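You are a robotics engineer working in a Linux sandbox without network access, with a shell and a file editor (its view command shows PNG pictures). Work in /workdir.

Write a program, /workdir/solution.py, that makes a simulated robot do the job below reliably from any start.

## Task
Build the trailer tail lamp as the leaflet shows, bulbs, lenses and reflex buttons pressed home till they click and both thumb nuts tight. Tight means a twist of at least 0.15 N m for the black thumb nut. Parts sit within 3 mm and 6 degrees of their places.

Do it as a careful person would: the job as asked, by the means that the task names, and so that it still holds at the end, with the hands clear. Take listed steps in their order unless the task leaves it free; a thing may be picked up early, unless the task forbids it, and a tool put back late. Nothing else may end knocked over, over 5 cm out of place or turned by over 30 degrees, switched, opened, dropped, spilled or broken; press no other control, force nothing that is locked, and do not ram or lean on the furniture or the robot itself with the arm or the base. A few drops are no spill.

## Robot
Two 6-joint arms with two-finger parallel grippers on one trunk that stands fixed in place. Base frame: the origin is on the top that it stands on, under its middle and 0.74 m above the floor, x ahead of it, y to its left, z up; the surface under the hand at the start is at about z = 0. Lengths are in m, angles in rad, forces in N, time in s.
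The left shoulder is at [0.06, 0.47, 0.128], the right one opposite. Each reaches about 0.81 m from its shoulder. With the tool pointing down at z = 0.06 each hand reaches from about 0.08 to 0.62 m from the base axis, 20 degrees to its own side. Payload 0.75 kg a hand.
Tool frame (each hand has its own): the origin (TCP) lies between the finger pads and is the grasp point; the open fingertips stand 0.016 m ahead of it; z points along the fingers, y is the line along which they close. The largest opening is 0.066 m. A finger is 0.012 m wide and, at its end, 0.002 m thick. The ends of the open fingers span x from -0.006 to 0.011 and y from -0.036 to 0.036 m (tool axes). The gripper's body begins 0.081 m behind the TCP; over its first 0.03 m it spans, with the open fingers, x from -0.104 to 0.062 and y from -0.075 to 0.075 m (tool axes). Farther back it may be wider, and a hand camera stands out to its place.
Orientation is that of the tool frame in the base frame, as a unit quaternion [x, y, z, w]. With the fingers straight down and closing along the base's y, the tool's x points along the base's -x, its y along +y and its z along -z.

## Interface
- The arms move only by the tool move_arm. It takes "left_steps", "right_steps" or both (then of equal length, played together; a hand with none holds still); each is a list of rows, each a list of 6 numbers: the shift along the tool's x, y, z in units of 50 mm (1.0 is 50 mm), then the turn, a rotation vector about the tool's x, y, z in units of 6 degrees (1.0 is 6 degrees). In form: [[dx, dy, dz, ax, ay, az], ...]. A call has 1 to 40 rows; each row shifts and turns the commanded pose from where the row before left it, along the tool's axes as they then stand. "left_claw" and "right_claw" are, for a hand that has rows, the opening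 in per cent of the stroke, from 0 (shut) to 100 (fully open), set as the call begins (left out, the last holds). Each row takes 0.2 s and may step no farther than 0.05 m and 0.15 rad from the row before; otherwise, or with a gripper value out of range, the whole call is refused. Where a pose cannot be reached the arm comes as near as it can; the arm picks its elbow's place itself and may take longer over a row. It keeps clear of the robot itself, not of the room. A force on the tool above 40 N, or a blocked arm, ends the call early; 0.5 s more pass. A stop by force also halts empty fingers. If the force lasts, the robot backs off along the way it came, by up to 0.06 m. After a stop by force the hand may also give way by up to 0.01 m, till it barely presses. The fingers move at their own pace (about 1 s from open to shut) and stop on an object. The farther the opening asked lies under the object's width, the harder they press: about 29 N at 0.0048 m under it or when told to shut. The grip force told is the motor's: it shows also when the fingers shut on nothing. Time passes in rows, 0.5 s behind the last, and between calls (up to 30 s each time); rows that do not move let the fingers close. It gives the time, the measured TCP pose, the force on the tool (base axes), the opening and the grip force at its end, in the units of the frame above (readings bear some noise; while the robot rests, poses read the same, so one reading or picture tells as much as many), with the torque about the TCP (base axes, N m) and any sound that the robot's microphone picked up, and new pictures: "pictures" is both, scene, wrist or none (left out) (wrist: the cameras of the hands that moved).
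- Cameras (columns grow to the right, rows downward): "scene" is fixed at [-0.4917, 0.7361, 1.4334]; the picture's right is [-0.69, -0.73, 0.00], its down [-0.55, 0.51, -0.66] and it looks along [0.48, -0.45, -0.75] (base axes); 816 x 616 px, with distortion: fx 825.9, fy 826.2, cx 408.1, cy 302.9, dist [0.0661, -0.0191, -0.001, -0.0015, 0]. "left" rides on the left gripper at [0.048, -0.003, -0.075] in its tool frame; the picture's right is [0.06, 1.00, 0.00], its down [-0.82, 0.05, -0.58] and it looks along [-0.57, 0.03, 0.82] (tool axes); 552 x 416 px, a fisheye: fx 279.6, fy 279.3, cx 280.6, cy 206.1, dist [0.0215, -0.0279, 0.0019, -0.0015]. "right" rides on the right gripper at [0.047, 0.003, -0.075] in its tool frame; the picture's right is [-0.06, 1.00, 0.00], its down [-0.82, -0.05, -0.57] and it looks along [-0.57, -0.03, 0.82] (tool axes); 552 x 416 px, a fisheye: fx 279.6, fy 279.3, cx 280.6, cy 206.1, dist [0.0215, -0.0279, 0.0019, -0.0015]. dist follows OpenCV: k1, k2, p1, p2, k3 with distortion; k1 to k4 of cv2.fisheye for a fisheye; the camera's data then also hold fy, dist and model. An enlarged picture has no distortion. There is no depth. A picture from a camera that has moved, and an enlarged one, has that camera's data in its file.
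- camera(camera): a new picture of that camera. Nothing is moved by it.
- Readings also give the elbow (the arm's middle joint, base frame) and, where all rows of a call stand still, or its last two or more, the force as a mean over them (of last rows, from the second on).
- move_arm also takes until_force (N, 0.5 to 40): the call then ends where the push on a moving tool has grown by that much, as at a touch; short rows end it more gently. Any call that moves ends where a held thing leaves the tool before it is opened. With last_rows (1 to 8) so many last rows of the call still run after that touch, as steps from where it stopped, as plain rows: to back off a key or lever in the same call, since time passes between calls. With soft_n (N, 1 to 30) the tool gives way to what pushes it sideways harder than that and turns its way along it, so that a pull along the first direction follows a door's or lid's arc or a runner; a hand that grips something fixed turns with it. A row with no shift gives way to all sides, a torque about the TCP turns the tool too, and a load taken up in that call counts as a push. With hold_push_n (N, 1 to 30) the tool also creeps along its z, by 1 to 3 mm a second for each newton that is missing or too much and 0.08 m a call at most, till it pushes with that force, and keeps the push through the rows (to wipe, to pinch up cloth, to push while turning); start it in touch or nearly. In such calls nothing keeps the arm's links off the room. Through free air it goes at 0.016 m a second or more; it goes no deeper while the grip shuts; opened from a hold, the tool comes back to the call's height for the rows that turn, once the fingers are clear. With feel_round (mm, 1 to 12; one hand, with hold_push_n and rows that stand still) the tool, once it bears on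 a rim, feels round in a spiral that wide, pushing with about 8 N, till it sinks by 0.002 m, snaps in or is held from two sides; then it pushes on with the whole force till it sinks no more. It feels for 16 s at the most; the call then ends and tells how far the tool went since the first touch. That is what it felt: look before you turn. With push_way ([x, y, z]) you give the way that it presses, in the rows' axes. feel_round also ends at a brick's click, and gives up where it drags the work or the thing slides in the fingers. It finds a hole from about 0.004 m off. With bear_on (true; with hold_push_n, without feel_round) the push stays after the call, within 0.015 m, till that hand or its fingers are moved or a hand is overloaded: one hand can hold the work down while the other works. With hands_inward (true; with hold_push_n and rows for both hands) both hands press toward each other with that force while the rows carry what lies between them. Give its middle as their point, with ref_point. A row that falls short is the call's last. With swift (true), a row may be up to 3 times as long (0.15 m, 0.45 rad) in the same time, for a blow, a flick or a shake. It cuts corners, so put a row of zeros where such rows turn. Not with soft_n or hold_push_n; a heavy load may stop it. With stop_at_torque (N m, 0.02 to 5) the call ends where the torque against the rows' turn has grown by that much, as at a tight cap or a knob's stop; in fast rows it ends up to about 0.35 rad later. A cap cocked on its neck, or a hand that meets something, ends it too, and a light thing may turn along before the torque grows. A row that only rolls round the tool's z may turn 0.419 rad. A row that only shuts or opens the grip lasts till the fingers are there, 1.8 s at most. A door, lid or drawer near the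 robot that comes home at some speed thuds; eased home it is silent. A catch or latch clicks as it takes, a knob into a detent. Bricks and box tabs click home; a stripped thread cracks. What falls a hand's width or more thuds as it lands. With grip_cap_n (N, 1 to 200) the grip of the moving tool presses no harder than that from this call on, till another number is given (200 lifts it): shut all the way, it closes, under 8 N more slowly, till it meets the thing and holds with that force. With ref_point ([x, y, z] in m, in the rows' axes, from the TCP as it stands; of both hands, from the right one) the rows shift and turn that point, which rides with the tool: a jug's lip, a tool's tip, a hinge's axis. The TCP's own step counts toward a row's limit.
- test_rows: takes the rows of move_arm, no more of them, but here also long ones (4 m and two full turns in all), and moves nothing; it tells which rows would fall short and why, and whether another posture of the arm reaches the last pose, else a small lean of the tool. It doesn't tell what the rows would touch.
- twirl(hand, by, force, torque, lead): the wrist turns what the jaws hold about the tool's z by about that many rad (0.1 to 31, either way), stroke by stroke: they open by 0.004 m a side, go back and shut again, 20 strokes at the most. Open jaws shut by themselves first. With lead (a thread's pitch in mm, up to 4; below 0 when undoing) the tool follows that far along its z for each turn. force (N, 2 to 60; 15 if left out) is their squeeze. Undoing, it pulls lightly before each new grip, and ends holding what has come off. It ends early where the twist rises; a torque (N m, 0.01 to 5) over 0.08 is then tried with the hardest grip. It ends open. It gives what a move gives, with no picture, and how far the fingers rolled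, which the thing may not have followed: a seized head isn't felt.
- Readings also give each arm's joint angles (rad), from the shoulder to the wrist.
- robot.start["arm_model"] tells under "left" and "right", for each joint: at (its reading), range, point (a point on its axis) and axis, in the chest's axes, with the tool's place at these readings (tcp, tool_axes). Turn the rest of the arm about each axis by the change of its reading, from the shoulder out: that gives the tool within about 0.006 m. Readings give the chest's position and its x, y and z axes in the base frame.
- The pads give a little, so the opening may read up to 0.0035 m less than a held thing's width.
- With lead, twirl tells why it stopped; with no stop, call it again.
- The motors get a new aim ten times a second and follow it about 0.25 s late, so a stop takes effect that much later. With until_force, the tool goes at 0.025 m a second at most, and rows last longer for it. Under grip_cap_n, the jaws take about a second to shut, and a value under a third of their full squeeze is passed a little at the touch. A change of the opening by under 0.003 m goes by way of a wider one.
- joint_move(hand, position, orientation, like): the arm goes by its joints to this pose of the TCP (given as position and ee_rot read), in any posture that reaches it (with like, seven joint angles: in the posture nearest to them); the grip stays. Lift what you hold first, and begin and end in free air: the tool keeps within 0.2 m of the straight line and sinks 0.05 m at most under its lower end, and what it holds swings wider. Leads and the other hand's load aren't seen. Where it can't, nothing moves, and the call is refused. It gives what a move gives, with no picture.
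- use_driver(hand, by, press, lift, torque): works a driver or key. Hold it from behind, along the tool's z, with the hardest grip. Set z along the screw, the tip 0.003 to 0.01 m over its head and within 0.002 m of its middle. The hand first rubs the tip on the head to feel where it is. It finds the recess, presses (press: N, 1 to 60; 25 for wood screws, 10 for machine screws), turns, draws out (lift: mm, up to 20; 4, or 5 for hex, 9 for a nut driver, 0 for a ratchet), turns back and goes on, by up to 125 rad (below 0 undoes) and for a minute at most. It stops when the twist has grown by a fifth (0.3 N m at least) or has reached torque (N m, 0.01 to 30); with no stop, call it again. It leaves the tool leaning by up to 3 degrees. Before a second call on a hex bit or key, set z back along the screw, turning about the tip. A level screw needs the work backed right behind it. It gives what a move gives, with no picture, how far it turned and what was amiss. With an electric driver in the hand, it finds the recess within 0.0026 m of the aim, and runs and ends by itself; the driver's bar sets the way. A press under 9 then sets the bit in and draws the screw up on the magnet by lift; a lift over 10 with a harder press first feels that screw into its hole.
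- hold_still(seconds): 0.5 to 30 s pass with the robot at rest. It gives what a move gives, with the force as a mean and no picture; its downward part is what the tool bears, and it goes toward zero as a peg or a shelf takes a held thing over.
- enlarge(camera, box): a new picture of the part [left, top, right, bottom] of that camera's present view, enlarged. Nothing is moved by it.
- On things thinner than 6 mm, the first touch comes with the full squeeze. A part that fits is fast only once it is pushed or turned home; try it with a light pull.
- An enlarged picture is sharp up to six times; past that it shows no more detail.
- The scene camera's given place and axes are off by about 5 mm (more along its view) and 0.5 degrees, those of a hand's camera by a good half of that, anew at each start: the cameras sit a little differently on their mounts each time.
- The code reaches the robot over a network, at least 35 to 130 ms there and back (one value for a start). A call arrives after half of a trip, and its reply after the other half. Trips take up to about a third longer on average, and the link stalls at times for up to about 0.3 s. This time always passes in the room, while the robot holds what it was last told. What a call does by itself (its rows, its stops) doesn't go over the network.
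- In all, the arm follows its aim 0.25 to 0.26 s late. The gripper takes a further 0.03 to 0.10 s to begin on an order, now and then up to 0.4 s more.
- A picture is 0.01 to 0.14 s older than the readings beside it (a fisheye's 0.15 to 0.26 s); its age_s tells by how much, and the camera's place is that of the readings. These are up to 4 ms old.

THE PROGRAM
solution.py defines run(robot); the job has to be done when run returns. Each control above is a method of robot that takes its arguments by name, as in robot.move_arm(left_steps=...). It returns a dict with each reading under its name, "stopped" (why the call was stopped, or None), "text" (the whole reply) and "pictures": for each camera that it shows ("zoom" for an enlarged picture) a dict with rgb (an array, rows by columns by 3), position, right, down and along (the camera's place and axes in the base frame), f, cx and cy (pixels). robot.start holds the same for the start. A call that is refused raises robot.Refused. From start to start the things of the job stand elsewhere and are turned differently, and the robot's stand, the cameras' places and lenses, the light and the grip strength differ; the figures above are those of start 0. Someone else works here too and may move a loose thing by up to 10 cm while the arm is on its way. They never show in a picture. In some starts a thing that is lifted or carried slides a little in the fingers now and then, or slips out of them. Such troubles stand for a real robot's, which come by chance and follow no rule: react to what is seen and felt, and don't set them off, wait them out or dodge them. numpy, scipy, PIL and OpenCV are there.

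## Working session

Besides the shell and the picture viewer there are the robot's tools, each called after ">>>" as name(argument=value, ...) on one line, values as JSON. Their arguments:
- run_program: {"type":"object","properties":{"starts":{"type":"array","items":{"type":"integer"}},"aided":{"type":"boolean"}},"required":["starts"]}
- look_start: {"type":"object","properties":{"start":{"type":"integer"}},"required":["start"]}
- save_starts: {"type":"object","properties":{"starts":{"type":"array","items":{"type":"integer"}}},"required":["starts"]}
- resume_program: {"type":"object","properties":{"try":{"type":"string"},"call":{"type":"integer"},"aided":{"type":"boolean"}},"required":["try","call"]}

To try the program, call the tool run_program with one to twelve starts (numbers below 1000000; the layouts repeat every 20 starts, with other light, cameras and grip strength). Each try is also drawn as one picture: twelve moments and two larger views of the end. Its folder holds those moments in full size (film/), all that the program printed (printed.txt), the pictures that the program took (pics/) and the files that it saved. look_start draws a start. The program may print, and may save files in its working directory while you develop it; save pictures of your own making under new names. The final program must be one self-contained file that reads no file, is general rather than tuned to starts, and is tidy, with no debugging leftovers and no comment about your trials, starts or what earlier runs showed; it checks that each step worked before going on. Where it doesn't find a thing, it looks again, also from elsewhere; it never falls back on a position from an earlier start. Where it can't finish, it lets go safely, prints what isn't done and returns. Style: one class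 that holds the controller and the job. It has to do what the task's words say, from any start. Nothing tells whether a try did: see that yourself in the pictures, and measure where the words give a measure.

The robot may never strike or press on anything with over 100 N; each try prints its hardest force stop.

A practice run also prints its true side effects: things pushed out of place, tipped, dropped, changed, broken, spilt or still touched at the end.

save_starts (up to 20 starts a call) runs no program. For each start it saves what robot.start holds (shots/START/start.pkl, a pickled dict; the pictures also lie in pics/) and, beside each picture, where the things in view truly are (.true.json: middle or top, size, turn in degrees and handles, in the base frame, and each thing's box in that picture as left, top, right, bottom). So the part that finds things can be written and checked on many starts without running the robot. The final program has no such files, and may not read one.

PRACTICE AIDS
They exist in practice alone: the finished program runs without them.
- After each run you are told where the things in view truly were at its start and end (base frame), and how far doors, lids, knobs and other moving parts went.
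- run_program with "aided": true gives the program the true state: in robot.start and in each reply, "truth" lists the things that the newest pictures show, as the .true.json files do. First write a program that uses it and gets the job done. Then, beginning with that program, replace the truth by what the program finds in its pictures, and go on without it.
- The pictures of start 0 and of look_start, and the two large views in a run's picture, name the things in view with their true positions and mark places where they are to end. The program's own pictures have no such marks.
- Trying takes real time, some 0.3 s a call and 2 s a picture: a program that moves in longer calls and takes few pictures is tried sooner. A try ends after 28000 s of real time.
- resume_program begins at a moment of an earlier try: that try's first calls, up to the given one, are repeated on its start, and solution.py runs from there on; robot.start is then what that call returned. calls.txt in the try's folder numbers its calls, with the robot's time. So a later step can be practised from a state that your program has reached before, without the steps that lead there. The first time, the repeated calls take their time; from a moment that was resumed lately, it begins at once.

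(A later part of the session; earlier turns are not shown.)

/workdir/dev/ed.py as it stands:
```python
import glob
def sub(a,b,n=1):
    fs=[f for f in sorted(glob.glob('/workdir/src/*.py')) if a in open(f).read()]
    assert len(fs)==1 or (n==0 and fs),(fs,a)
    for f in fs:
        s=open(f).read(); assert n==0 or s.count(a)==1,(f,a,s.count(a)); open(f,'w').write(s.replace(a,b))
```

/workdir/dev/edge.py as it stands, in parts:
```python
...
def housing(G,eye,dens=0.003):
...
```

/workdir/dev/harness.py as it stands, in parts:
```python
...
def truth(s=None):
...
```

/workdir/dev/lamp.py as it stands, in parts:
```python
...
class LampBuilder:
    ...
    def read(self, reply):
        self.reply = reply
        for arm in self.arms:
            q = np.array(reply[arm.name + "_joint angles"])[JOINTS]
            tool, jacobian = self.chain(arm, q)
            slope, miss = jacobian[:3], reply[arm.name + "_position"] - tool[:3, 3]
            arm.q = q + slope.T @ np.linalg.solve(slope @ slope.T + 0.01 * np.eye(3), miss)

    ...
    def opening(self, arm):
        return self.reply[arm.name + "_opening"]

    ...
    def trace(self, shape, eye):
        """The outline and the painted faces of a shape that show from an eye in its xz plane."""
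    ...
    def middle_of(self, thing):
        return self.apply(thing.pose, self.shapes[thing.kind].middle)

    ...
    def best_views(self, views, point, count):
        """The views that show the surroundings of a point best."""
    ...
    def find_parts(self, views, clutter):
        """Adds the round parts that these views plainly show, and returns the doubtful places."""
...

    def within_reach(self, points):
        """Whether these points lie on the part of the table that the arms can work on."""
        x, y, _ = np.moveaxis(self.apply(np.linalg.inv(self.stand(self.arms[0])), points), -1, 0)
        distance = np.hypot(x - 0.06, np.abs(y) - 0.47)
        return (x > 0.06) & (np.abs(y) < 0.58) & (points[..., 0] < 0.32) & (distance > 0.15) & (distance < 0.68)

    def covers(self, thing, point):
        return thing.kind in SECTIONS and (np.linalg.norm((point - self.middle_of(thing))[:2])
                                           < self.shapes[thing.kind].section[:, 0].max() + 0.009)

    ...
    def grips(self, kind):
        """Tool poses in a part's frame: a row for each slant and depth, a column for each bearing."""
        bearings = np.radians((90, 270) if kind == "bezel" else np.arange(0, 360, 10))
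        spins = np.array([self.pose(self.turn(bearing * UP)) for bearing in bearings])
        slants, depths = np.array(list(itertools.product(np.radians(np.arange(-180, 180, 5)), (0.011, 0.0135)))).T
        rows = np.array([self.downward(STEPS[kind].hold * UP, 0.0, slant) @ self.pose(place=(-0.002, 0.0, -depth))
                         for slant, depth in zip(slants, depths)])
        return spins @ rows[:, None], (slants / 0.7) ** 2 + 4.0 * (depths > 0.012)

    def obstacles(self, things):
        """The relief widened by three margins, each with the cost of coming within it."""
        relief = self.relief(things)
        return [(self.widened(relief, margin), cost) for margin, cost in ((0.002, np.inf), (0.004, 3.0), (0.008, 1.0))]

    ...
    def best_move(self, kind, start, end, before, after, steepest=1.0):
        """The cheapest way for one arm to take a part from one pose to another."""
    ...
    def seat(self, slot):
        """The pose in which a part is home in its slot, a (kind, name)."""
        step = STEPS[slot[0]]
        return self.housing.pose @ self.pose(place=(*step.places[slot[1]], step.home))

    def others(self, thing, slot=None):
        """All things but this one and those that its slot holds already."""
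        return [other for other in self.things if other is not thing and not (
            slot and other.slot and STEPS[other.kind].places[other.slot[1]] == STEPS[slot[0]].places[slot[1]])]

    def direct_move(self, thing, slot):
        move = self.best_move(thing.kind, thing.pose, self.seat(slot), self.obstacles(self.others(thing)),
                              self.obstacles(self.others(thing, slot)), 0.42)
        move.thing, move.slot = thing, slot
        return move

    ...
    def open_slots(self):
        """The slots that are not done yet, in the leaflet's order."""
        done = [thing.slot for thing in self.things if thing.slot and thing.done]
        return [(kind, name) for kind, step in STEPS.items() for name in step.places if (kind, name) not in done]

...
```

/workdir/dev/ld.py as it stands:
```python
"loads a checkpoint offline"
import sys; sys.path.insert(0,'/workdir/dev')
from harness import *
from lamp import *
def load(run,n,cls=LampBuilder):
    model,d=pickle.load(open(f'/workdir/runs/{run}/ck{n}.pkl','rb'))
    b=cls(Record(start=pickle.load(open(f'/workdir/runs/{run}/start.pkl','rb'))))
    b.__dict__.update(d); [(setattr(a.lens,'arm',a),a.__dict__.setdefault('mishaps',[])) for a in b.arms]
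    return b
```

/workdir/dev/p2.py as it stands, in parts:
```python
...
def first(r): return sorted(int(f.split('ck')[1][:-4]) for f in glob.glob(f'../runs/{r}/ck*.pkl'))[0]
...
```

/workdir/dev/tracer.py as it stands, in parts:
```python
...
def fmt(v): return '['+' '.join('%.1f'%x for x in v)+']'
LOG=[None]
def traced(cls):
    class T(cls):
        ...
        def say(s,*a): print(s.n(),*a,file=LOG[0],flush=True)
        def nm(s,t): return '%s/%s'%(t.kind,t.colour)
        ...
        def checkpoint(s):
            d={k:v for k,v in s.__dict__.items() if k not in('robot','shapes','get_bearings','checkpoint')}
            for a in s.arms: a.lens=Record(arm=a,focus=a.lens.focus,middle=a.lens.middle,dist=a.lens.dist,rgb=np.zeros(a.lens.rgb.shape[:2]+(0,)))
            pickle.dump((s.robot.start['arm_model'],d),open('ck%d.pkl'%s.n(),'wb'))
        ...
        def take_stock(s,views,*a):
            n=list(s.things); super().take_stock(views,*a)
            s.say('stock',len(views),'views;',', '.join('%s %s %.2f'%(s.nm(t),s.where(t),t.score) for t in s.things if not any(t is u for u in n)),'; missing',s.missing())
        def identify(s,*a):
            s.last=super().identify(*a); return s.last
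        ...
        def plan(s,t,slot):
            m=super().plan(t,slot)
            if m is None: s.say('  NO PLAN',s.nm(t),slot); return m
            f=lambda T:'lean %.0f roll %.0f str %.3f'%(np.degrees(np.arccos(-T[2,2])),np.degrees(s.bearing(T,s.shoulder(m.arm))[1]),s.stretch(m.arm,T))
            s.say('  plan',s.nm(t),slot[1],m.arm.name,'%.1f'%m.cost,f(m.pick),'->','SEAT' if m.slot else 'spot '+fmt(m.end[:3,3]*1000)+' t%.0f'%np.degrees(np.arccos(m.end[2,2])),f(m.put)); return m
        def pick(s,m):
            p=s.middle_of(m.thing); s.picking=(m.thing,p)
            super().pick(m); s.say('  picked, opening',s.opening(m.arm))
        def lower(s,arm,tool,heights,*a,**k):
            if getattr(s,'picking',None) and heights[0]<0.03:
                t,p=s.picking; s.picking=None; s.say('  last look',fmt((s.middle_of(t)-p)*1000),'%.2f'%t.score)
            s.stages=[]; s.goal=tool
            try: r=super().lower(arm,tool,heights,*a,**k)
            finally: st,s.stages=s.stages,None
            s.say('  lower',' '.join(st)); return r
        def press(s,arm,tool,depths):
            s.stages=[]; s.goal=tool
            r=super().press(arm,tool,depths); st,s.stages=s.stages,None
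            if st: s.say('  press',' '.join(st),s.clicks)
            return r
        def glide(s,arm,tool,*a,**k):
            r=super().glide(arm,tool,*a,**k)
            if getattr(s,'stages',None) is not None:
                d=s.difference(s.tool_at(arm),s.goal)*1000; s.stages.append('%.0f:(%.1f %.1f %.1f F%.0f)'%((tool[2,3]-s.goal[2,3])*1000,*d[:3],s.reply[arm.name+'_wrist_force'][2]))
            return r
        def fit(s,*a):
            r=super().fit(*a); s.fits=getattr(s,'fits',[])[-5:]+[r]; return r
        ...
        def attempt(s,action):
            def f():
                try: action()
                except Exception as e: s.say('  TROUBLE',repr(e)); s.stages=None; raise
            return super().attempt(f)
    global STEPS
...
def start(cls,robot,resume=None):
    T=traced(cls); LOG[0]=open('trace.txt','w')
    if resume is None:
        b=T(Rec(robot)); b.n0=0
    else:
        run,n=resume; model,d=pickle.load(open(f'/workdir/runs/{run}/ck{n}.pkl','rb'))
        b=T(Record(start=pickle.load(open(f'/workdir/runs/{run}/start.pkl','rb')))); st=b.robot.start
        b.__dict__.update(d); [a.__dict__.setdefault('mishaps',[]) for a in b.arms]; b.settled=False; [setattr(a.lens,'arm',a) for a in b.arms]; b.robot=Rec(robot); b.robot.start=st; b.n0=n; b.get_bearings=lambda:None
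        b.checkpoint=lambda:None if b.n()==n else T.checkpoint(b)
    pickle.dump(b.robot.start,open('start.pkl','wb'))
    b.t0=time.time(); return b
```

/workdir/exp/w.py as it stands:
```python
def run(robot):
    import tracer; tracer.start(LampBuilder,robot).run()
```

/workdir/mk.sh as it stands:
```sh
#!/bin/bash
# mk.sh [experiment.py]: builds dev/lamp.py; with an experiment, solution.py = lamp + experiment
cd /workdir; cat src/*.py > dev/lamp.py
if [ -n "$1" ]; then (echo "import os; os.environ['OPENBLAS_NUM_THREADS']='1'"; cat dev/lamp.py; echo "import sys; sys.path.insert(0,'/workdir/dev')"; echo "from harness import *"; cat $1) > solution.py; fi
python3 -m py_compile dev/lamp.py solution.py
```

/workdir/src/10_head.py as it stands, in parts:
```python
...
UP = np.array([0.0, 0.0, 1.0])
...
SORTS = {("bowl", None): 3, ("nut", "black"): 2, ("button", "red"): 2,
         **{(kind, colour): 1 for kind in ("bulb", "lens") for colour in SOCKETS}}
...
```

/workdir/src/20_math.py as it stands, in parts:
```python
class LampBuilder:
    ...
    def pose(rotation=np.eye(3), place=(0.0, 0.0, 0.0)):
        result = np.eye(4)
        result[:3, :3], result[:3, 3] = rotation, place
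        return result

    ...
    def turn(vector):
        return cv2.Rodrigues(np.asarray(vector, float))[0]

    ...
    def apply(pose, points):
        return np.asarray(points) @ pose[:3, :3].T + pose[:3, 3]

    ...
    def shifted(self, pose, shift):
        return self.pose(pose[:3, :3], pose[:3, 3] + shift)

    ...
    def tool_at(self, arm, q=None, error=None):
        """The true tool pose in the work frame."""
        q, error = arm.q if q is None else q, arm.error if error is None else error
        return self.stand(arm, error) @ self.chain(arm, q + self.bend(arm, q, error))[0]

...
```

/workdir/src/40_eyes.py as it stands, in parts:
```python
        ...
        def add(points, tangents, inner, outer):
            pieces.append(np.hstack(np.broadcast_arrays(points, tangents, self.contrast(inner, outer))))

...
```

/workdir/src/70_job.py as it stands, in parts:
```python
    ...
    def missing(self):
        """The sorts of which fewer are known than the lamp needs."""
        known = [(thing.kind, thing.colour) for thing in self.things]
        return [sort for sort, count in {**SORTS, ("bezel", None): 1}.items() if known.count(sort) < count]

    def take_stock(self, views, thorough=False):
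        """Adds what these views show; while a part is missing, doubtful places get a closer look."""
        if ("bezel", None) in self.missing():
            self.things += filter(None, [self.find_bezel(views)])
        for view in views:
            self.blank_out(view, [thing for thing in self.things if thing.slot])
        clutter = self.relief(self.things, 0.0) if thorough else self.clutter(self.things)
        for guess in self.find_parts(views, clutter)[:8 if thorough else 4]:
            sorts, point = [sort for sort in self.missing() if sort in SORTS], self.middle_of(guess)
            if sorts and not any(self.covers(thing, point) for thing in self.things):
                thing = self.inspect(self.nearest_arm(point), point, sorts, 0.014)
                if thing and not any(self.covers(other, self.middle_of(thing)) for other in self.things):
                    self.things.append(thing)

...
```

```bash
cd /workdir; PYTHONPATH=dev python3 - <<'EOF'
from ed import sub
sub('''        bearings = np.radians((90, 270) if kind == "bezel" else np.arange(0, 360, 10))
        spins = np.array([self.pose(self.turn(bearing * UP)) for bearing in bearings])
        slants, depths = np.array(list(itertools.product(np.radians(np.arange(-180, 180, 5)), (0.011, 0.0135)))).T
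''','''        bearings, depth = ((90, 270), 0.007) if kind == "bezel" else (range(0, 360, 10), 0.011)
        spins = np.array([self.pose(self.turn(bearing * UP)) for bearing in np.radians(bearings)])
        slants, depths = np.array(list(itertools.product(np.radians(range(-180, 180, 5)), (depth, 0.0135)))).T
''')
sub('''        move = self.best_move(thing.kind, thing.pose, self.seat(slot), self.obstacles(self.others(thing)),
                              self.obstacles(self.others(thing, slot)), 0.42)
''','''        """The best move straight to a slot; the bezel may slide down the last bit by itself."""
        end = self.shifted(self.seat(slot), 0.004 * (thing.kind == "bezel") * UP)
        move = self.best_move(thing.kind, thing.pose, end, self.obstacles(self.others(thing)),
                              self.obstacles(self.others(thing, slot)), 0.42)
''')
sub('''        for guess in self.find_parts(views, clutter)[:8 if thorough else 4]:
''','''        guesses = self.find_parts(views, clutter)[:8 if thorough else 4]
        for guess in (self.find_on_housing(views)[:4] if thorough else []) + guesses:
''')
sub('''    def within_reach(self, points):''','''    def find_on_housing(self, views):
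        """The places on the housing where a missing part may have fallen, the likeliest first."""
        sorts, guesses = [sort for sort in self.missing() if sort in SORTS], []
        for x, y in itertools.product(np.linspace(-0.06, 0.06, 5), np.linspace(-0.14, 0.14, 11) if sorts else []):
            point = self.apply(self.housing.pose, (x, y, 0.035))
            guess = self.identify(point, self.best_views(views, point, 3), sorts, 0.014, 3)
            if not any(self.covers(thing, self.middle_of(guess)) for thing in self.things):
                guesses.append(guess)
        return sorted(guesses, key=lambda guess: -guess.score)

    def within_reach(self, points):''')
EOF
python3 - <<'EOF'
s=open('/workdir/dev/tracer.py').read()
s=s.replace("""            super().pick(m); s.say('  picked, opening',s.opening(m.arm))
""","""            super().pick(m); s.say('  picked, opening',s.opening(m.arm))
            key=(m.thing.kind,len(s.open_slots()))
            if DROP[0] and key not in DROP[2]:
                DROP[2].add(key); DROP[3]=DROP[1].random()<DROP[0]*(2 if m.thing.kind=='bezel' else 1)
        def play(s,arm,aims,*a,**k):
            if DROP[3] and arm.held and len(aims)>6:
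                DROP[3]=False; n=DROP[1].integers(3,len(aims)-1)
                super().play(arm,aims[:n]); super().play(arm,aims[n:n+2],0.066); super().play(arm,[arm.aim]*5,0.0); arm.synced=False
                s.say('  DROPPED',s.nm(arm.held),fmt(s.tool_at(arm)[:3,3]*1000)); s.dropped=arm.held.kind; return False
            return super().play(arm,aims,*a,**k)
        def truths(s,kind):
            L=s.reply.get('truth') or []; L=L['things'] if isinstance(L,dict) else L
            H=np.array([t['centre'] for t in truth() if 'housing' in t['name']][0])*[1,1,0]
            return ' '.join('%s%s t%d'%(t['name'][:3],fmt((t['centre']-H)*1000),t['tilt']) for t in L if kind in t['name'])
        def look(s,*a):
            v=super().look(*a)
            if getattr(s,'dropped',None): s.sawn=getattr(s,'sawn',set())|set(s.truths(s.dropped).replace('] t','t').split('|'))
            return v
""")
s=s.replace("LOG=[None]","LOG=[None]; DROP=[0,None,set(),False]; ROW=[0]")
s=s.replace("""            return super().attempt(f)""","""            ok=super().attempt(f)
            if action.__name__=='advance': ROW[0]=0 if ok else ROW[0]+1
            if ROW[0]>4: s.checkpoint(); raise SystemExit
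            return ok""")
s=s.replace("""    pickle.dump(b.robot.start""","""    n=int(os.getcwd().split('start')[-1].split('_')[0])
    if n>=1000 and resume is None: DROP[:2]=0.4,np.random.default_rng(n)
    pickle.dump(b.robot.start""")
# drop the clumsy look hook; print the truth after each stock-taking instead
a=s.index("        def look(s,*a):"); z=s.index("        def lower(s")
s=s[:a]+s[z:]
s=s.replace("""'; missing',s.missing())""","""'; missing',s.missing(),'TRUTH '+s.truths(s.dropped) if getattr(s,'dropped',None) else '')""")
s=s.replace("if ROW[0]>4: s.checkpoint(); raise SystemExit","if ROW[0]>4: s.open_slots=lambda:[]; s.say('GIVEN UP')")
s=s.replace("('robot','shapes','get_bearings','checkpoint')","('robot','shapes','get_bearings','checkpoint','open_slots')")
open('/workdir/dev/tracer.py','w').write(s)
EOF
./mk.sh exp/w.py; cd dev; cat > a.py <<'EOF'
from p2 import *
for r in ['036_start62','036_start61','036_start66','036_start63']:
    c=[int(l.split()[0]) for l in open(f'../runs/{r}/trace.txt') if "advance ('bezel'" in l][0]
    b=load(r,c); t=[t for t in b.things if t.kind=='bezel'][0]; m=b.plan(t,('bezel','middle')); print(r,m.cost,m.arm.name,m.pick[:3,3],m.put[:3,3]*1000,np.degrees(np.arccos(-m.put[2,2])))
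b=load('036_start62',183 if 0 else first('036_start62')); V=pickle.load(open('/tmp/views_036_start62.pkl','rb'))
for sort in [('nut','black'),('bowl',None),('bulb','white')]:
    keep=list(b.things); b.things.remove([t for t in b.things if (t.kind,t.colour)==sort][0]) if 0 else None
    b.missing=lambda:[sort]; t0=time.time(); g=b.find_on_housing(V); print(sort,time.time()-t0,[('%.2f'%t.score,(b.middle_of(t)*1000).round()) for t in g[:6]])
EOF
python3 a.py
```

```text
036_start62 0.6047290367726574 right [-0.12  0.    0.03] [24.42  1.34 51.68] 4.993995225404242
036_start61 0.5011656812866782 right [-0.13  0.    0.03] [23.96  2.22 51.86] 0.011758366636439763
036_start66 0.1939444784424296 left [-0.13 -0.    0.03] [23.83 -2.02 51.67] 0.0005075115232324245
036_start63 0.8137088266949273 left [-0.13 -0.    0.03] [23.91 -1.17 52.  ] 4.987487500405758
('nut', 'black') 12.027648687362671 [('0.35', array([-39., 114.,  24.])), ('0.33', array([ -39., -119.,   23.])), ('0.32', array([ 15., -75.,  41.])), ('0.31', array([ 17., -69.,  37.])), ('0.31', array([ 24., -69.,  43.])), ('0.30', array([ 24., -71.,  46.]))]
('bowl', None) 13.212414979934692 [('0.43', array([ 25., -71.,  36.])), ('0.42', array([25., 73., 39.])), ('0.41', array([24., -0., 41.])), ('0.41', array([ 25., -71.,  36.])), ('0.40', array([25., 72., 42.])), ('0.35', array([19., -0., 37.]))]
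('bulb', 'white') 14.807147979736328 [('0.44', array([ 23., -74.,  53.])), ('0.30', array([ 23., -70.,  52.])), ('0.27', array([-17., -68.,  30.])), ('0.23', array([-20., -72.,  33.])), ('0.22', array([ 14., -70.,  38.])), ('0.19', array([-40., 116.,  30.]))]
```

```bash
cd /workdir && cat mk.sh && wc -l src/*.py && ls dev exp runs | head -150
```

```text
#!/bin/bash
# mk.sh [experiment.py]: builds dev/lamp.py; with an experiment, solution.py = lamp + experiment
cd /workdir; cat src/*.py > dev/lamp.py
if [ -n "$1" ]; then (echo "import os; os.environ['OPENBLAS_NUM_THREADS']='1'"; cat dev/lamp.py; echo "import sys; sys.path.insert(0,'/workdir/dev')"; echo "from harness import *"; cat $1) > solution.py; fi
python3 -m py_compile dev/lamp.py solution.py
    82 src/10_head.py
   184 src/20_math.py
   158 src/30_motion.py
   328 src/40_eyes.py
   221 src/50_parts.py
   161 src/60_world.py
   159 src/65_plan.py
   188 src/70_job.py
   300 src/80_act.py
     4 src/90_tail.py
  1785 total
dev:
G.pkl
__pycache__
a.py
a1.py
a2.py
a3.py
a4.py
a5.py
a6.py
a7.py
a8.py
a9.py
cache.py
cal.pkl
ed.py
edge.py
f1.py
f2.py
f3.py
f4.py
fits.pkl
g1.py
harness.py
j1.py
j2.py
j3.py
joints.pkl
k1.py
lamp.py
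ld.py
lf.py
lib.py
mont.py
n1.py
n2.py
n3.py
n4.py
p1.py
p2.py
q1.py
rev.py
rp.py
s1.py
t1.py
t2.py
t3.py
t4.py
t5.py
t6.py
t7.py
t8.py
tracer.py
z.py

exp:
common.py
e1.py
e10.py
e2.py
e3.py
e4.py
e5.py
e6.py
e7.py
e8.py
e9.py
k.py
n.py
r.py
t1.py
t2.py
w.py

runs:
002_start0
003_start0
004_start2
005_start2
005_start5
006_start15
007_start15
008_start0
008_start1
008_start5
008_start7
009_start1
009_start14
009_start2
009_start9
010_start5
011_start5
012_start5
013_start5
014_start5
015_start2
015_start5
016_start2
017_start5
018_start5
019_start5
020_start5
021_start5
022_start5
023_start21
023_start22
023_start27
023_start29
023_start31
023_start32
023_start33
023_start34
024_start5
025_start0
025_start3
025_start5
026_start0
027_start0
028_start0
029_start0
030_start3
030_start5
031_start5
032_start41
032_start42
032_start45
032_start47
032_start49
032_start51
032_start52
032_start54
033_start2
034_start45
035_start45
036_start61
036_start62
036_start63
036_start64
036_start66
036_start68
036_start70
036_start72
036_start73
036_start75
036_start76
```

```bash
cd /workdir && cat src/10_head.py src/20_math.py src/30_motion.py
```

```text
"""Builds the trailer tail lamp.

Everything is measured with the two hand cameras. The work frame has its origin on the table under
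the middle of the lamp housing, x from the labels toward the sockets and z up. A pose is a 4 x 4
matrix; a round part's pose has its origin in the middle of its foot and z along its axis.
"""
import itertools
from types import SimpleNamespace as Record

import cv2
import numpy as np
from scipy.spatial.transform import Rotation

UP = np.array([0.0, 0.0, 1.0])
JOINTS = [0, 1, 3, 4, 5, 6]  # the third of the seven readings is no joint
# How far each joint trails its aim, in rad; the shoulder's figures are for each metre of reach.
SAG = np.array([0.0002, -0.051, -0.006, 0.0, -0.001, 0.0])
FRICTION = np.array([0.0028, 0.041, 0.008, 0.001, 0.0045, 0.002])
OPEN, TRAVEL = 0.066, 0.14  # the widest gap of the fingers, and the height at which the hands travel
STROKE, SHORT_STROKE = 1.2, 0.75  # how far the fingers turn a loose thumb nut and a snug one, in rad
TIGHT = 0.15  # the least twist of a tight thumb nut, in N m
FREE_TURN = 34.5  # how far a thumb nut turns from the stud's tip till it is nearly down, in rad
WIDTHS = (0.003, 0.002, 0.0014, 0.001, 0.0007, 0.0007)  # how far to look for an edge, round by round

# The job board and the housing on it, as (x from, x to, half length in y, top).
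BOARD = (-0.190, 0.140, 0.400, 0.009)
APRON = (-0.062, 0.062, 0.140, 0.0177)
BLOCK = (-0.008, 0.056, 0.135, 0.033)
SOCKETS = {"orange": (0.024, 0.072), "red": (0.024, 0.0), "white": (0.024, -0.072)}
STUDS = {"left": (0.024, 0.120), "right": (0.024, -0.120)}
SEATS = {"left": (-0.040, 0.116), "right": (-0.040, -0.116)}

# The leaflet's steps in their order. Each kind of part is held across its width, at the height
# "hold" over its foot. Its foot passes the first narrow place at "entry" and comes to rest at "home".
STEPS = {
    "bowl": Record(places=SOCKETS, width=0.036, hold=0.0155, entry=0.0477, home=0.0330, clicks=False),
    "bulb": Record(places=SOCKETS, width=0.019, hold=0.0280, entry=0.0477, home=0.0334, clicks=True),
    "lens": Record(places=SOCKETS, width=0.048, hold=0.0230, entry=0.0530, home=0.0335, clicks=True),
    "bezel": Record(places={"middle": (0.024, 0.0)}, width=0.060, hold=0.0035, entry=0.0765, home=0.0372,
                    clicks=False),
    "nut": Record(places=STUDS, width=0.0256, hold=0.0095, entry=0.0550, home=0.0470, clicks=False),
    "button": Record(places=SEATS, width=0.034, hold=0.0120, entry=0.0240, home=0.0185, clicks=True)}

LEAFLET = (0.165, 0.210, 0.577)  # its foot's x, half its width, and how far it leans back per metre
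CUPS = [(-0.0757, 0.229, 0.010), (-0.0757, 0.300, 0.010),
        (0.0, 0.204, 0.0125), (0.0, 0.270, 0.0125), (0.0, 0.335, 0.0125)]

# A round part's section in mm, as corners (radius, height, paint of the face that begins there).
# A corner draws a line where the paint changes. "tint" is the part's own colour.
SECTIONS = {
    "bowl": [(11.2, 0.0, "foot"), (17.8, 0.0, "foot"), (18.0, 20.0, "rim"), (16.9, 20.0, "mirror"),
             (11.2, 1.3, "mirror")],
    "bulb": [(0.0, 0.0, "metal"), (5.9, 0.0, "metal"), (7.5, 1.6, "metal"), (7.5, 14.1, "tint"),
             (9.55, 14.1, "tint"), (9.55, 20.2, "yellow"), (9.55, 22.7, "tint"), (9.55, 27.2, "yellow"),
             (9.55, 29.7, "tint"), (9.55, 34.1, "tint"), (7.5, 37.2, "tint"), (0.0, 37.2, "tint")],
    "lens": [(0.0, 0.0, "tint"), (26.6, 0.0, "tint"), (26.6, 3.6, "tint"), (24.0, 3.6, "tint"),
             (23.5, 37.5, "tint"), (20.6, 43.0, "tint"), (0.0, 43.0, "tint")],
    "nut": [(3.1, 0.0, "black"), (6.8, 0.0, "black"), (6.8, 6.3, "black"), (12.8, 6.3, "black"),
            (12.8, 14.0, "black"), (11.4, 15.5, "black"), (4.1, 15.5, "black"), (3.1, 14.5, "hole")],
    "button": [(0.0, 0.0, "black"), (6.5, 0.0, "black"), (6.5, 7.1, "black"), (17.0, 7.1, "black"),
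               (17.0, 16.0, "black"), (15.6, 17.5, "tint"), (11.0, 18.7, "tint"), (0.0, 19.0, "tint")]}
SORTS = {("bowl", None): 3, ("nut", "black"): 2, ("button", "red"): 2,
         **{(kind, colour): 1 for kind in ("bulb", "lens") for colour in SOCKETS}}

# The hand in the tool frame, in mm: a finger's sections as (z, x from, x to, y from, y to) beyond
# half the opening, and the boxes of the hand's body as (x from, x to, half width, z from, z to).
FINGER = [(16, -2, 9, 0, 2), (-20, -15, 19, 3, 19), (-50, -26, 30, 6, 28), (-75, -20, 22, 8, 28)]
BODY = [(-34, 24, 78, -100, -75), (40, 62, 12, -92, -74), (-110, -65, 27, -135, -96), (-119, -110, 27, -125, -110)]

# The robot's trunk in the base frame, as drums (x, y, radius, top): its foot, and a pole that leans back.
TRUNK = [(0.0, 0.0, 0.055, 0.09), (-0.025, 0.0, 0.05, 0.3)]

# Where the left hand stops to survey its half of the table: x, y, z and yaw in degrees.
SURVEY = [(0.0, 0.08, 0.15, -45), (0.0, 0.11, 0.135, -100), (0.0, 0.06, 0.12, 20), (-0.14, 0.08, 0.17, 0),
          (-0.14, 0.30, 0.17, 0), (-0.04, 0.36, 0.17, 0), (-0.04, 0.20, 0.17, 0), (0.09, 0.10, 0.17, 0),
          (0.08, 0.33, 0.17, 0), (0.19, 0.31, 0.17, 0), (0.0, 0.36, 0.16, -90)]

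CELL, CORNER, CELLS = 0.002, np.array([-0.30, -0.62]), (340, 620)  # the grid of the maps

COLOURS = {"grey": (125, 135, 150), "black": (45, 45, 50), "wood": (185, 160, 120),
           "mat": (75, 110, 90), "red": (190, 40, 45), "orange": (215, 125, 35),
           "white": (215, 215, 215), "hole": (15, 15, 15)}


class LampBuilder:
    """The controller of the two arms, their eyes, and the job."""

    def __init__(self, robot):
        self.robot = robot
        self.reply = robot.start
        self.arms = [self.make_arm(name) for name in ("left", "right")]
        self.shapes = {kind: self.make_shape(kind) for kind in SECTIONS}
        for kind in ("housing", "bezel", "leaflet"):
            self.shapes[kind] = Record(outline=getattr(self, kind + "_outline"), middle=np.zeros(3))
        self.housing = Record(kind="housing", pose=np.eye(4))
        self.leaflet = Record(kind="leaflet", pose=self.pose(place=(LEAFLET[0], 0.0, 0.0054)))
        self.things = []
        self.mat_colours = [COLOURS["mat"]]
        self.clicks = 0  # the clicks heard and not yet put down to a part, less the pops of parts coming loose
        self.whereabouts = {}
        self.settled = False

    # ------------------------------------------------------------------ geometry

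    @staticmethod
    def pose(rotation=np.eye(3), place=(0.0, 0.0, 0.0)):
        result = np.eye(4)
        result[:3, :3], result[:3, 3] = rotation, place
        return result

    @staticmethod
    def turn(vector):
        return cv2.Rodrigues(np.asarray(vector, float))[0]

    @staticmethod
    def unit(vectors):
        vectors = np.asarray(vectors, float)
        return vectors / (np.linalg.norm(vectors, axis=-1, keepdims=True) + 1e-12)

    @staticmethod
    def apply(pose, points):
        return np.asarray(points) @ pose[:3, :3].T + pose[:3, 3]

    @staticmethod
    def difference(a, b):
        """The shift and the rotation vector that take pose b to pose a."""
        return np.r_[a[:3, 3] - b[:3, 3], Rotation.from_matrix(a[:3, :3] @ b[:3, :3].T).as_rotvec()]

    def nudged(self, pose, step):
        return self.pose(self.turn(step[3:]) @ pose[:3, :3], pose[:3, 3] + step[:3])

    def shifted(self, pose, shift):
        return self.pose(pose[:3, :3], pose[:3, 3] + shift)

    def downward(self, place, yaw, lean=0.0):
        """A tool pose: the camera looks toward yaw, and the fingers lean that way from upright."""
        rotation = self.turn(yaw * UP) @ self.turn((0.0, np.pi - lean, 0.0))
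        return self.pose(rotation, place)

    # ------------------------------------------------------------------ kinematics

    def make_arm(self, name):
        start = self.robot.start
        model, chest = start["arm_model"][name], np.array(start["chest position"])
        axes = Rotation.from_matrix(np.array(model["tool_axes"]).T).as_matrix()
        arm = Record(
            name=name, zero=np.array(model["at"])[JOINTS], limits=np.array(model["range"])[JOINTS],
            points=np.array(model["point"])[JOINTS] + chest,
            axes=self.unit(np.array(model["axis"])[JOINTS]),
            home=self.pose(axes, model["tcp"] + chest), base=np.eye(4), error=np.zeros(22), spread=None,
            sightings=[], mishaps=[], held=None, grip=None, way_back=None, gain=1.0, parked=False, synced=False)
        arm.q, arm.aim = arm.zero.copy(), arm.home.copy()
        arm.mount = np.linalg.inv(arm.home) @ self.told_camera(start["pictures"][name])
        return arm

    def chain(self, arm, q):
        """The tool pose in the base frame as the motors tell it, and its Jacobian."""
        link, points, axes = np.eye(4), np.zeros((6, 3)), np.zeros((6, 3))
        for i in range(6):
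            points[i], axes[i] = self.apply(link, arm.points[i]), link[:3, :3] @ arm.axes[i]
            rotation = self.turn(arm.axes[i] * (q[i] - arm.zero[i]))
            link = link @ self.pose(rotation, arm.points[i] - rotation @ arm.points[i])
        tool = link @ arm.home
        return tool, np.vstack([np.cross(axes, tool[:3, 3] - points).T, axes.T])

    def bend(self, arm, q, error):
        """How far the links stand from their motors: offsets, and sag under the hand's weight."""
        tool, jacobian = self.chain(arm, q)
        lever = jacobian[2] - 0.12 * (jacobian[3] * tool[1, 2] - jacobian[4] * tool[0, 2])
        return error[:6] + np.r_[0.0, error[6:10], 0.0] * lever

    def stand(self, arm, error=None):
        """The pose of the robot's base in the work frame, as this arm has found it."""
        error = arm.error if error is None else error
        return arm.base @ self.pose(self.turn(error[13:16]), error[10:13])

    def tool_at(self, arm, q=None, error=None):
        """The true tool pose in the work frame."""
        q, error = arm.q if q is None else q, arm.error if error is None else error
        return self.stand(arm, error) @ self.chain(arm, q + self.bend(arm, q, error))[0]

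    def mount_of(self, arm, error=None):
        """The true pose of the hand's camera in the tool frame."""
        return self.nudged(arm.mount, (arm.error if error is None else error)[16:])

    def invert(self, arm, tool, q):
        """Joint angles near q for a tool pose in the base frame, or None."""
        for _ in range(25):
            now, jacobian = self.chain(arm, q)
            miss = self.difference(tool, now)
            if np.abs(miss).max() < 2e-6:
                return q
            step = np.linalg.solve(jacobian.T @ jacobian + 1e-7 * np.eye(6), jacobian.T @ miss)
            q = q + step * min(1.0, 0.5 / np.abs(step).max())
        return None

    def solve(self, arm, tool):
        """The motor angles that truly put the tool at a pose of the work frame, or None."""
        if self.stretch(arm, tool) > 0.597 or self.crosses_trunk(arm, tool):
            return None
        tool = np.linalg.inv(self.stand(arm)) @ tool
        heading, roll = self.bearing(tool, arm.points[1])
        first_heading, first_roll = self.bearing(arm.home, arm.points[1])
        q = arm.zero.copy()
        q[0] += (heading - first_heading) * np.sign(arm.axes[0, 2])
        q[5] += (roll - first_roll) * np.sign(arm.axes[5, 2])
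        q = self.invert(arm, tool, q)
        if q is None:
            return None
        q = q - self.bend(arm, q, arm.error)
        inside = (q > arm.limits[:, 0] + 0.06).all() and (q < arm.limits[:, 1] - 0.06).all()
        return q if inside else None

    @staticmethod
    def bearing(tools, shoulder):
        """For tool poses: the heading of the arm, and the tool's yaw from that."""
        way = tools[..., :3, 3] - 0.2 * tools[..., :3, 2] - shoulder
        heading = np.arctan2(way[..., 1], way[..., 0])
        across = tools[..., :3, 1] - tools[..., 2:3, 1] * (tools[..., :3, 2] - UP) / (tools[..., 2:3, 2] - 1.0)
        return heading, (np.arctan2(-across[..., 0], across[..., 1]) - heading + np.pi) % (2 * np.pi) - np.pi

    def shoulder(self, arm):
        return self.apply(self.stand(arm), arm.points[1])

    def stretch(self, arm, tools):
        """The distance from shoulder to wrist; the arm is straight at 0.606 m."""
        return np.linalg.norm(tools[..., :3, 3] - 0.2 * tools[..., :3, 2] - self.shoulder(arm), axis=-1)

    def crosses_trunk(self, arm, tools):
        """Whether the arm would have to reach through the robot's trunk for these tool poses."""
        wrists = self.apply(np.linalg.inv(self.stand(arm)), tools[..., :3, 3] - 0.2 * tools[..., :3, 2])
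        return (wrists[..., 0] < 0.075) & (wrists[..., 1] * self.side(arm) < 0.085)

    def calibrate(self, arm):
        """Fits joint offsets, sag, stand and camera mount to all that the camera has measured."""
        usual = np.r_[0.0 * np.ones(6), 0.003, 0.012, 0.0, 0.005, np.zeros(12)]
        scatter = np.r_[[0.01] * 3, [0.04] * 3, 0.005, 0.008, 0.02, 0.02,
                        0.03, 0.03, 0.003, 0.006, 0.006, 0.1, [0.004] * 3, [0.006] * 3]

        def misses(error, sighting):
            camera = self.mount_of(arm, error)
            if sighting.q is not None:
                camera = self.tool_at(arm, sighting.q, error) @ camera
            return sighting.root @ self.difference(camera, sighting.camera)

        for again in (False, True, True):
            normal, pull = np.diag(scatter ** -2), (usual - arm.error) / scatter ** 2
            for sighting in arm.sightings:
                miss = misses(arm.error, sighting)
                if sighting.slope is None or np.abs(arm.error - sighting.taken_at).max() > 0.01:
                    sighting.taken_at = arm.error
                    sighting.slope = np.array([misses(arm.error + 1e-6 * e, sighting) - miss
                                               for e in np.eye(22)]).T / 1e-6
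                weight = 1.0 / (1.0 + again * miss @ miss / 12.0)
                normal += weight * sighting.slope.T @ sighting.slope
                pull -= weight * sighting.slope.T @ miss
            arm.spread = np.linalg.inv(normal)
            arm.error = arm.error + arm.spread @ pull

    def doubt(self, arm, q):
        """The covariance of the camera's pose that the calibration leaves at these angles."""
        def camera(error):
            return self.tool_at(arm, q, error) @ self.mount_of(arm, error)
        middle = camera(arm.error)
        slope = np.array([self.difference(camera(arm.error + 1e-6 * e), middle) for e in np.eye(22)]) / 1e-6
        return slope.T @ arm.spread @ slope + np.diag([0.0005 ** 2] * 3 + [0.0015 ** 2] * 3)

    # ------------------------------------------------------------------ motion

    def call(self, control, **arguments):
        """Calls one of the robot's controls and takes in its readings and sounds."""
        reply = getattr(self.robot, control)(**arguments)
        self.settled = control in ("hold_still", "camera", "enlarge")
        heard = str(reply.get("heard"))
        self.clicks += heard.count("snap") + heard.count("click") - heard.count("pop")
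        if "left_joint angles" in reply:
            self.read(reply)
        return reply

    def read(self, reply):
        self.reply = reply
        for arm in self.arms:
            q = np.array(reply[arm.name + "_joint angles"])[JOINTS]
            tool, jacobian = self.chain(arm, q)
            slope, miss = jacobian[:3], reply[arm.name + "_position"] - tool[:3, 3]
            arm.q = q + slope.T @ np.linalg.solve(slope @ slope.T + 0.01 * np.eye(3), miss)

    def settle(self):
        """Lets the arms come to rest, for they creep on after a move and the pictures lag."""
        if not self.settled:
            self.call("hold_still", seconds=0.5)

    def opening(self, arm):
        return self.reply[arm.name + "_opening"]

    def play(self, arm, aims, gap=None, **options):
        """Sends the arm through aims in the base frame, a row each, with the fingers set to a gap.

        Tells whether it ran to the end.
        """
        rows, ends, arm.parked = [], [arm.aim], False
        for aim in aims:
            step = np.linalg.inv(ends[-1]) @ aim
            shift, spin = step[:3, 3].round(4), Rotation.from_matrix(step[:3, :3]).as_rotvec().round(4)
            rows.append([float(value) for value in np.r_[shift / 0.05, np.degrees(spin) / 6.0]])
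            ends.append(ends[-1] @ self.pose(self.turn(spin), shift))  # the robot counts in 0.1 mm
        if gap is not None:
            options[arm.name + "_claw"] = float(min(100.0, 100.0 * gap / OPEN))
        for first in range(0, len(rows), 40):
            options[arm.name + "_steps"] = rows[first:first + 40]
            reply = self.call("move_arm", pictures="none", **options)
            arm.aim = ends[min(first + 40, len(rows))]
            if reply["stopped"] or "out of reach" in reply["text"]:
                arm.aim, arm.synced = self.resting_aim(arm, arm.q), False
                return False
        return True

    def set_fingers(self, arm, gap, rows=4):
        return self.play(arm, [arm.aim] * rows, gap)

    def sync(self, arm):
        """Makes the pose that the arm aims at a known one, by a move to where it already is."""
        place, rotation = self.reply[arm.name + "_position"], self.reply[arm.name + "_ee_rot"]
        try:
            self.call("joint_move", hand=arm.name, position=place, orientation=rotation)
        except self.robot.Refused:
            return
        arm.aim, arm.synced = self.pose(Rotation.from_quat(rotation).as_matrix(), place), True

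    def line(self, start, end, pace):
        """Poses along a straight way, at most pace apart."""
        step = self.difference(end, start)
        count = int(max(np.linalg.norm(step[:3]) / pace, np.linalg.norm(step[3:]) / 0.13)) + 1
        return [self.nudged(start, step * (i + 1) / count) for i in range(count)]

    def arc(self, arm, start, end, pace):
        """Poses along a way round the arm's shoulder, on which the wrist does not wind up."""
        def polar(tool):
            way = tool[:3, 3] - arm.points[1]
            heading, roll = self.bearing(tool, arm.points[1])
            lean = self.turn(-heading * UP) @ tool[:3, :3] @ self.downward(UP, roll)[:3, :3].T
            return np.r_[np.hypot(*way[:2]), np.arctan2(way[1], way[0]), way[2], heading, roll,
                         Rotation.from_matrix(lean).as_rotvec()]

        def tool_from(p):
            place = arm.points[1] + (p[0] * np.cos(p[1]), p[0] * np.sin(p[1]), p[2])
            return self.pose(self.turn(p[3] * UP) @ self.turn(p[5:]) @ self.downward(UP, p[4])[:3, :3], place)

        first = polar(start)
        change = polar(end) - first
        length = np.linalg.norm((change[0], change[1] * max(first[0], first[0] + change[0]), change[2]))
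        angle = abs(change[3] + change[4]) + np.linalg.norm(change[5:]) + 0.5 * abs(change[3])
        count = int(max(length / pace, angle / 0.135)) + 1
        return [tool_from(first + change * (i + 1) / count) for i in range(count)]

    def lead(self, arm, q, way=0.0):
        """How far the joints' aims must run ahead of angles that they come to along a way (-1 to 1)."""
        lead = SAG + FRICTION * way
        lead[1] *= -self.chain(arm, q)[1][2, 1]
        return lead

    def resting_aim(self, arm, q):
        """The aim at which the arm stays at these angles with no help from friction."""
        return self.chain(arm, q + self.lead(arm, q))[0]

    def swing(self, arm, tools, gap=None, pace=0.04):
        """A coarse move through free air by way of these tool poses."""
        aims = [arm.aim]
        for tool in tools:
            q = self.solve(arm, self.reachable(arm, tool))
            if q is None:
                return False
            aims += self.arc(arm, aims[-1], self.resting_aim(arm, q), pace)
        return self.play(arm, aims[1:] + aims[-1:], gap)

    def glide(self, arm, tool, pace=0.008, gap=None):
        """A straight move, each joint led by as much as its friction and its load hold it back."""
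        goal = self.solve(arm, self.reachable(arm, tool, 0.595))
        if goal is None:
            return False
        lead = self.lead(arm, goal, np.clip((goal - arm.q) / (0.0006, 0.003, 0.002, 0.004, 0.002, 0.004), -1, 1))
        aims = self.line(self.chain(arm, arm.q + lead)[0], self.chain(arm, goal + lead)[0], pace)
        return self.play(arm, self.line(arm.aim, aims[0], 0.04) + aims[1:], gap)

    def side(self, arm):
        return np.sign(arm.points[0, 1])

    def other(self, arm):
        return self.arms[arm is self.arms[0]]

    def reachable(self, arm, tool, limit=0.588):
        """The pose, drawn toward the arm's shoulder as far as it takes to be in reach."""
        inward = self.unit((self.shoulder(arm) - tool[:3, 3]) * (1, 1, 0))
        for _ in range(150):
            if self.stretch(arm, tool) <= limit:
                break
            tool = self.shifted(tool, 0.002 * inward)
        return tool

    def climb(self, tool):
        """The poses from a tool pose up to the height of travel and clear of the leaflet."""
        rise = max(TRAVEL - tool[2, 3], 0.0)
        poses = [self.shifted(tool, up * UP) for up in np.linspace(0.0, rise, int(np.ceil(rise / 0.035)) + 1)]
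        return poses + [self.shifted(poses[-1], (0.15 - tool[0, 3], 0.0, 0.0))] * int(tool[0, 3] > 0.15)

    def travel(self, arm, tool, gap=None):
        """Moves up, across and down to a pose, once the other arm is out of the way."""
        if not self.other(arm).parked:
            self.park(self.other(arm))
        for _ in range(2):
            if not arm.synced:
                self.swing(arm, self.climb(self.tool_at(arm)))
                self.sync(arm)
            arrived = self.swing(arm, self.climb(self.tool_at(arm))[1:] + self.climb(tool)[::-1], gap)
            self.check_hold(arm)
            if arrived:
                return
        raise RuntimeError(f"the {arm.name} hand does not get where it should")

    def park(self, arm):
        rest = self.stand(arm) @ self.downward((0.28, 0.50 * self.side(arm), 0.2), 0.0)
        self.swing(arm, (self.climb(self.tool_at(arm))[1:] if arm.sightings else []) + [rest])
        self.sync(arm)
        arm.parked = True
```

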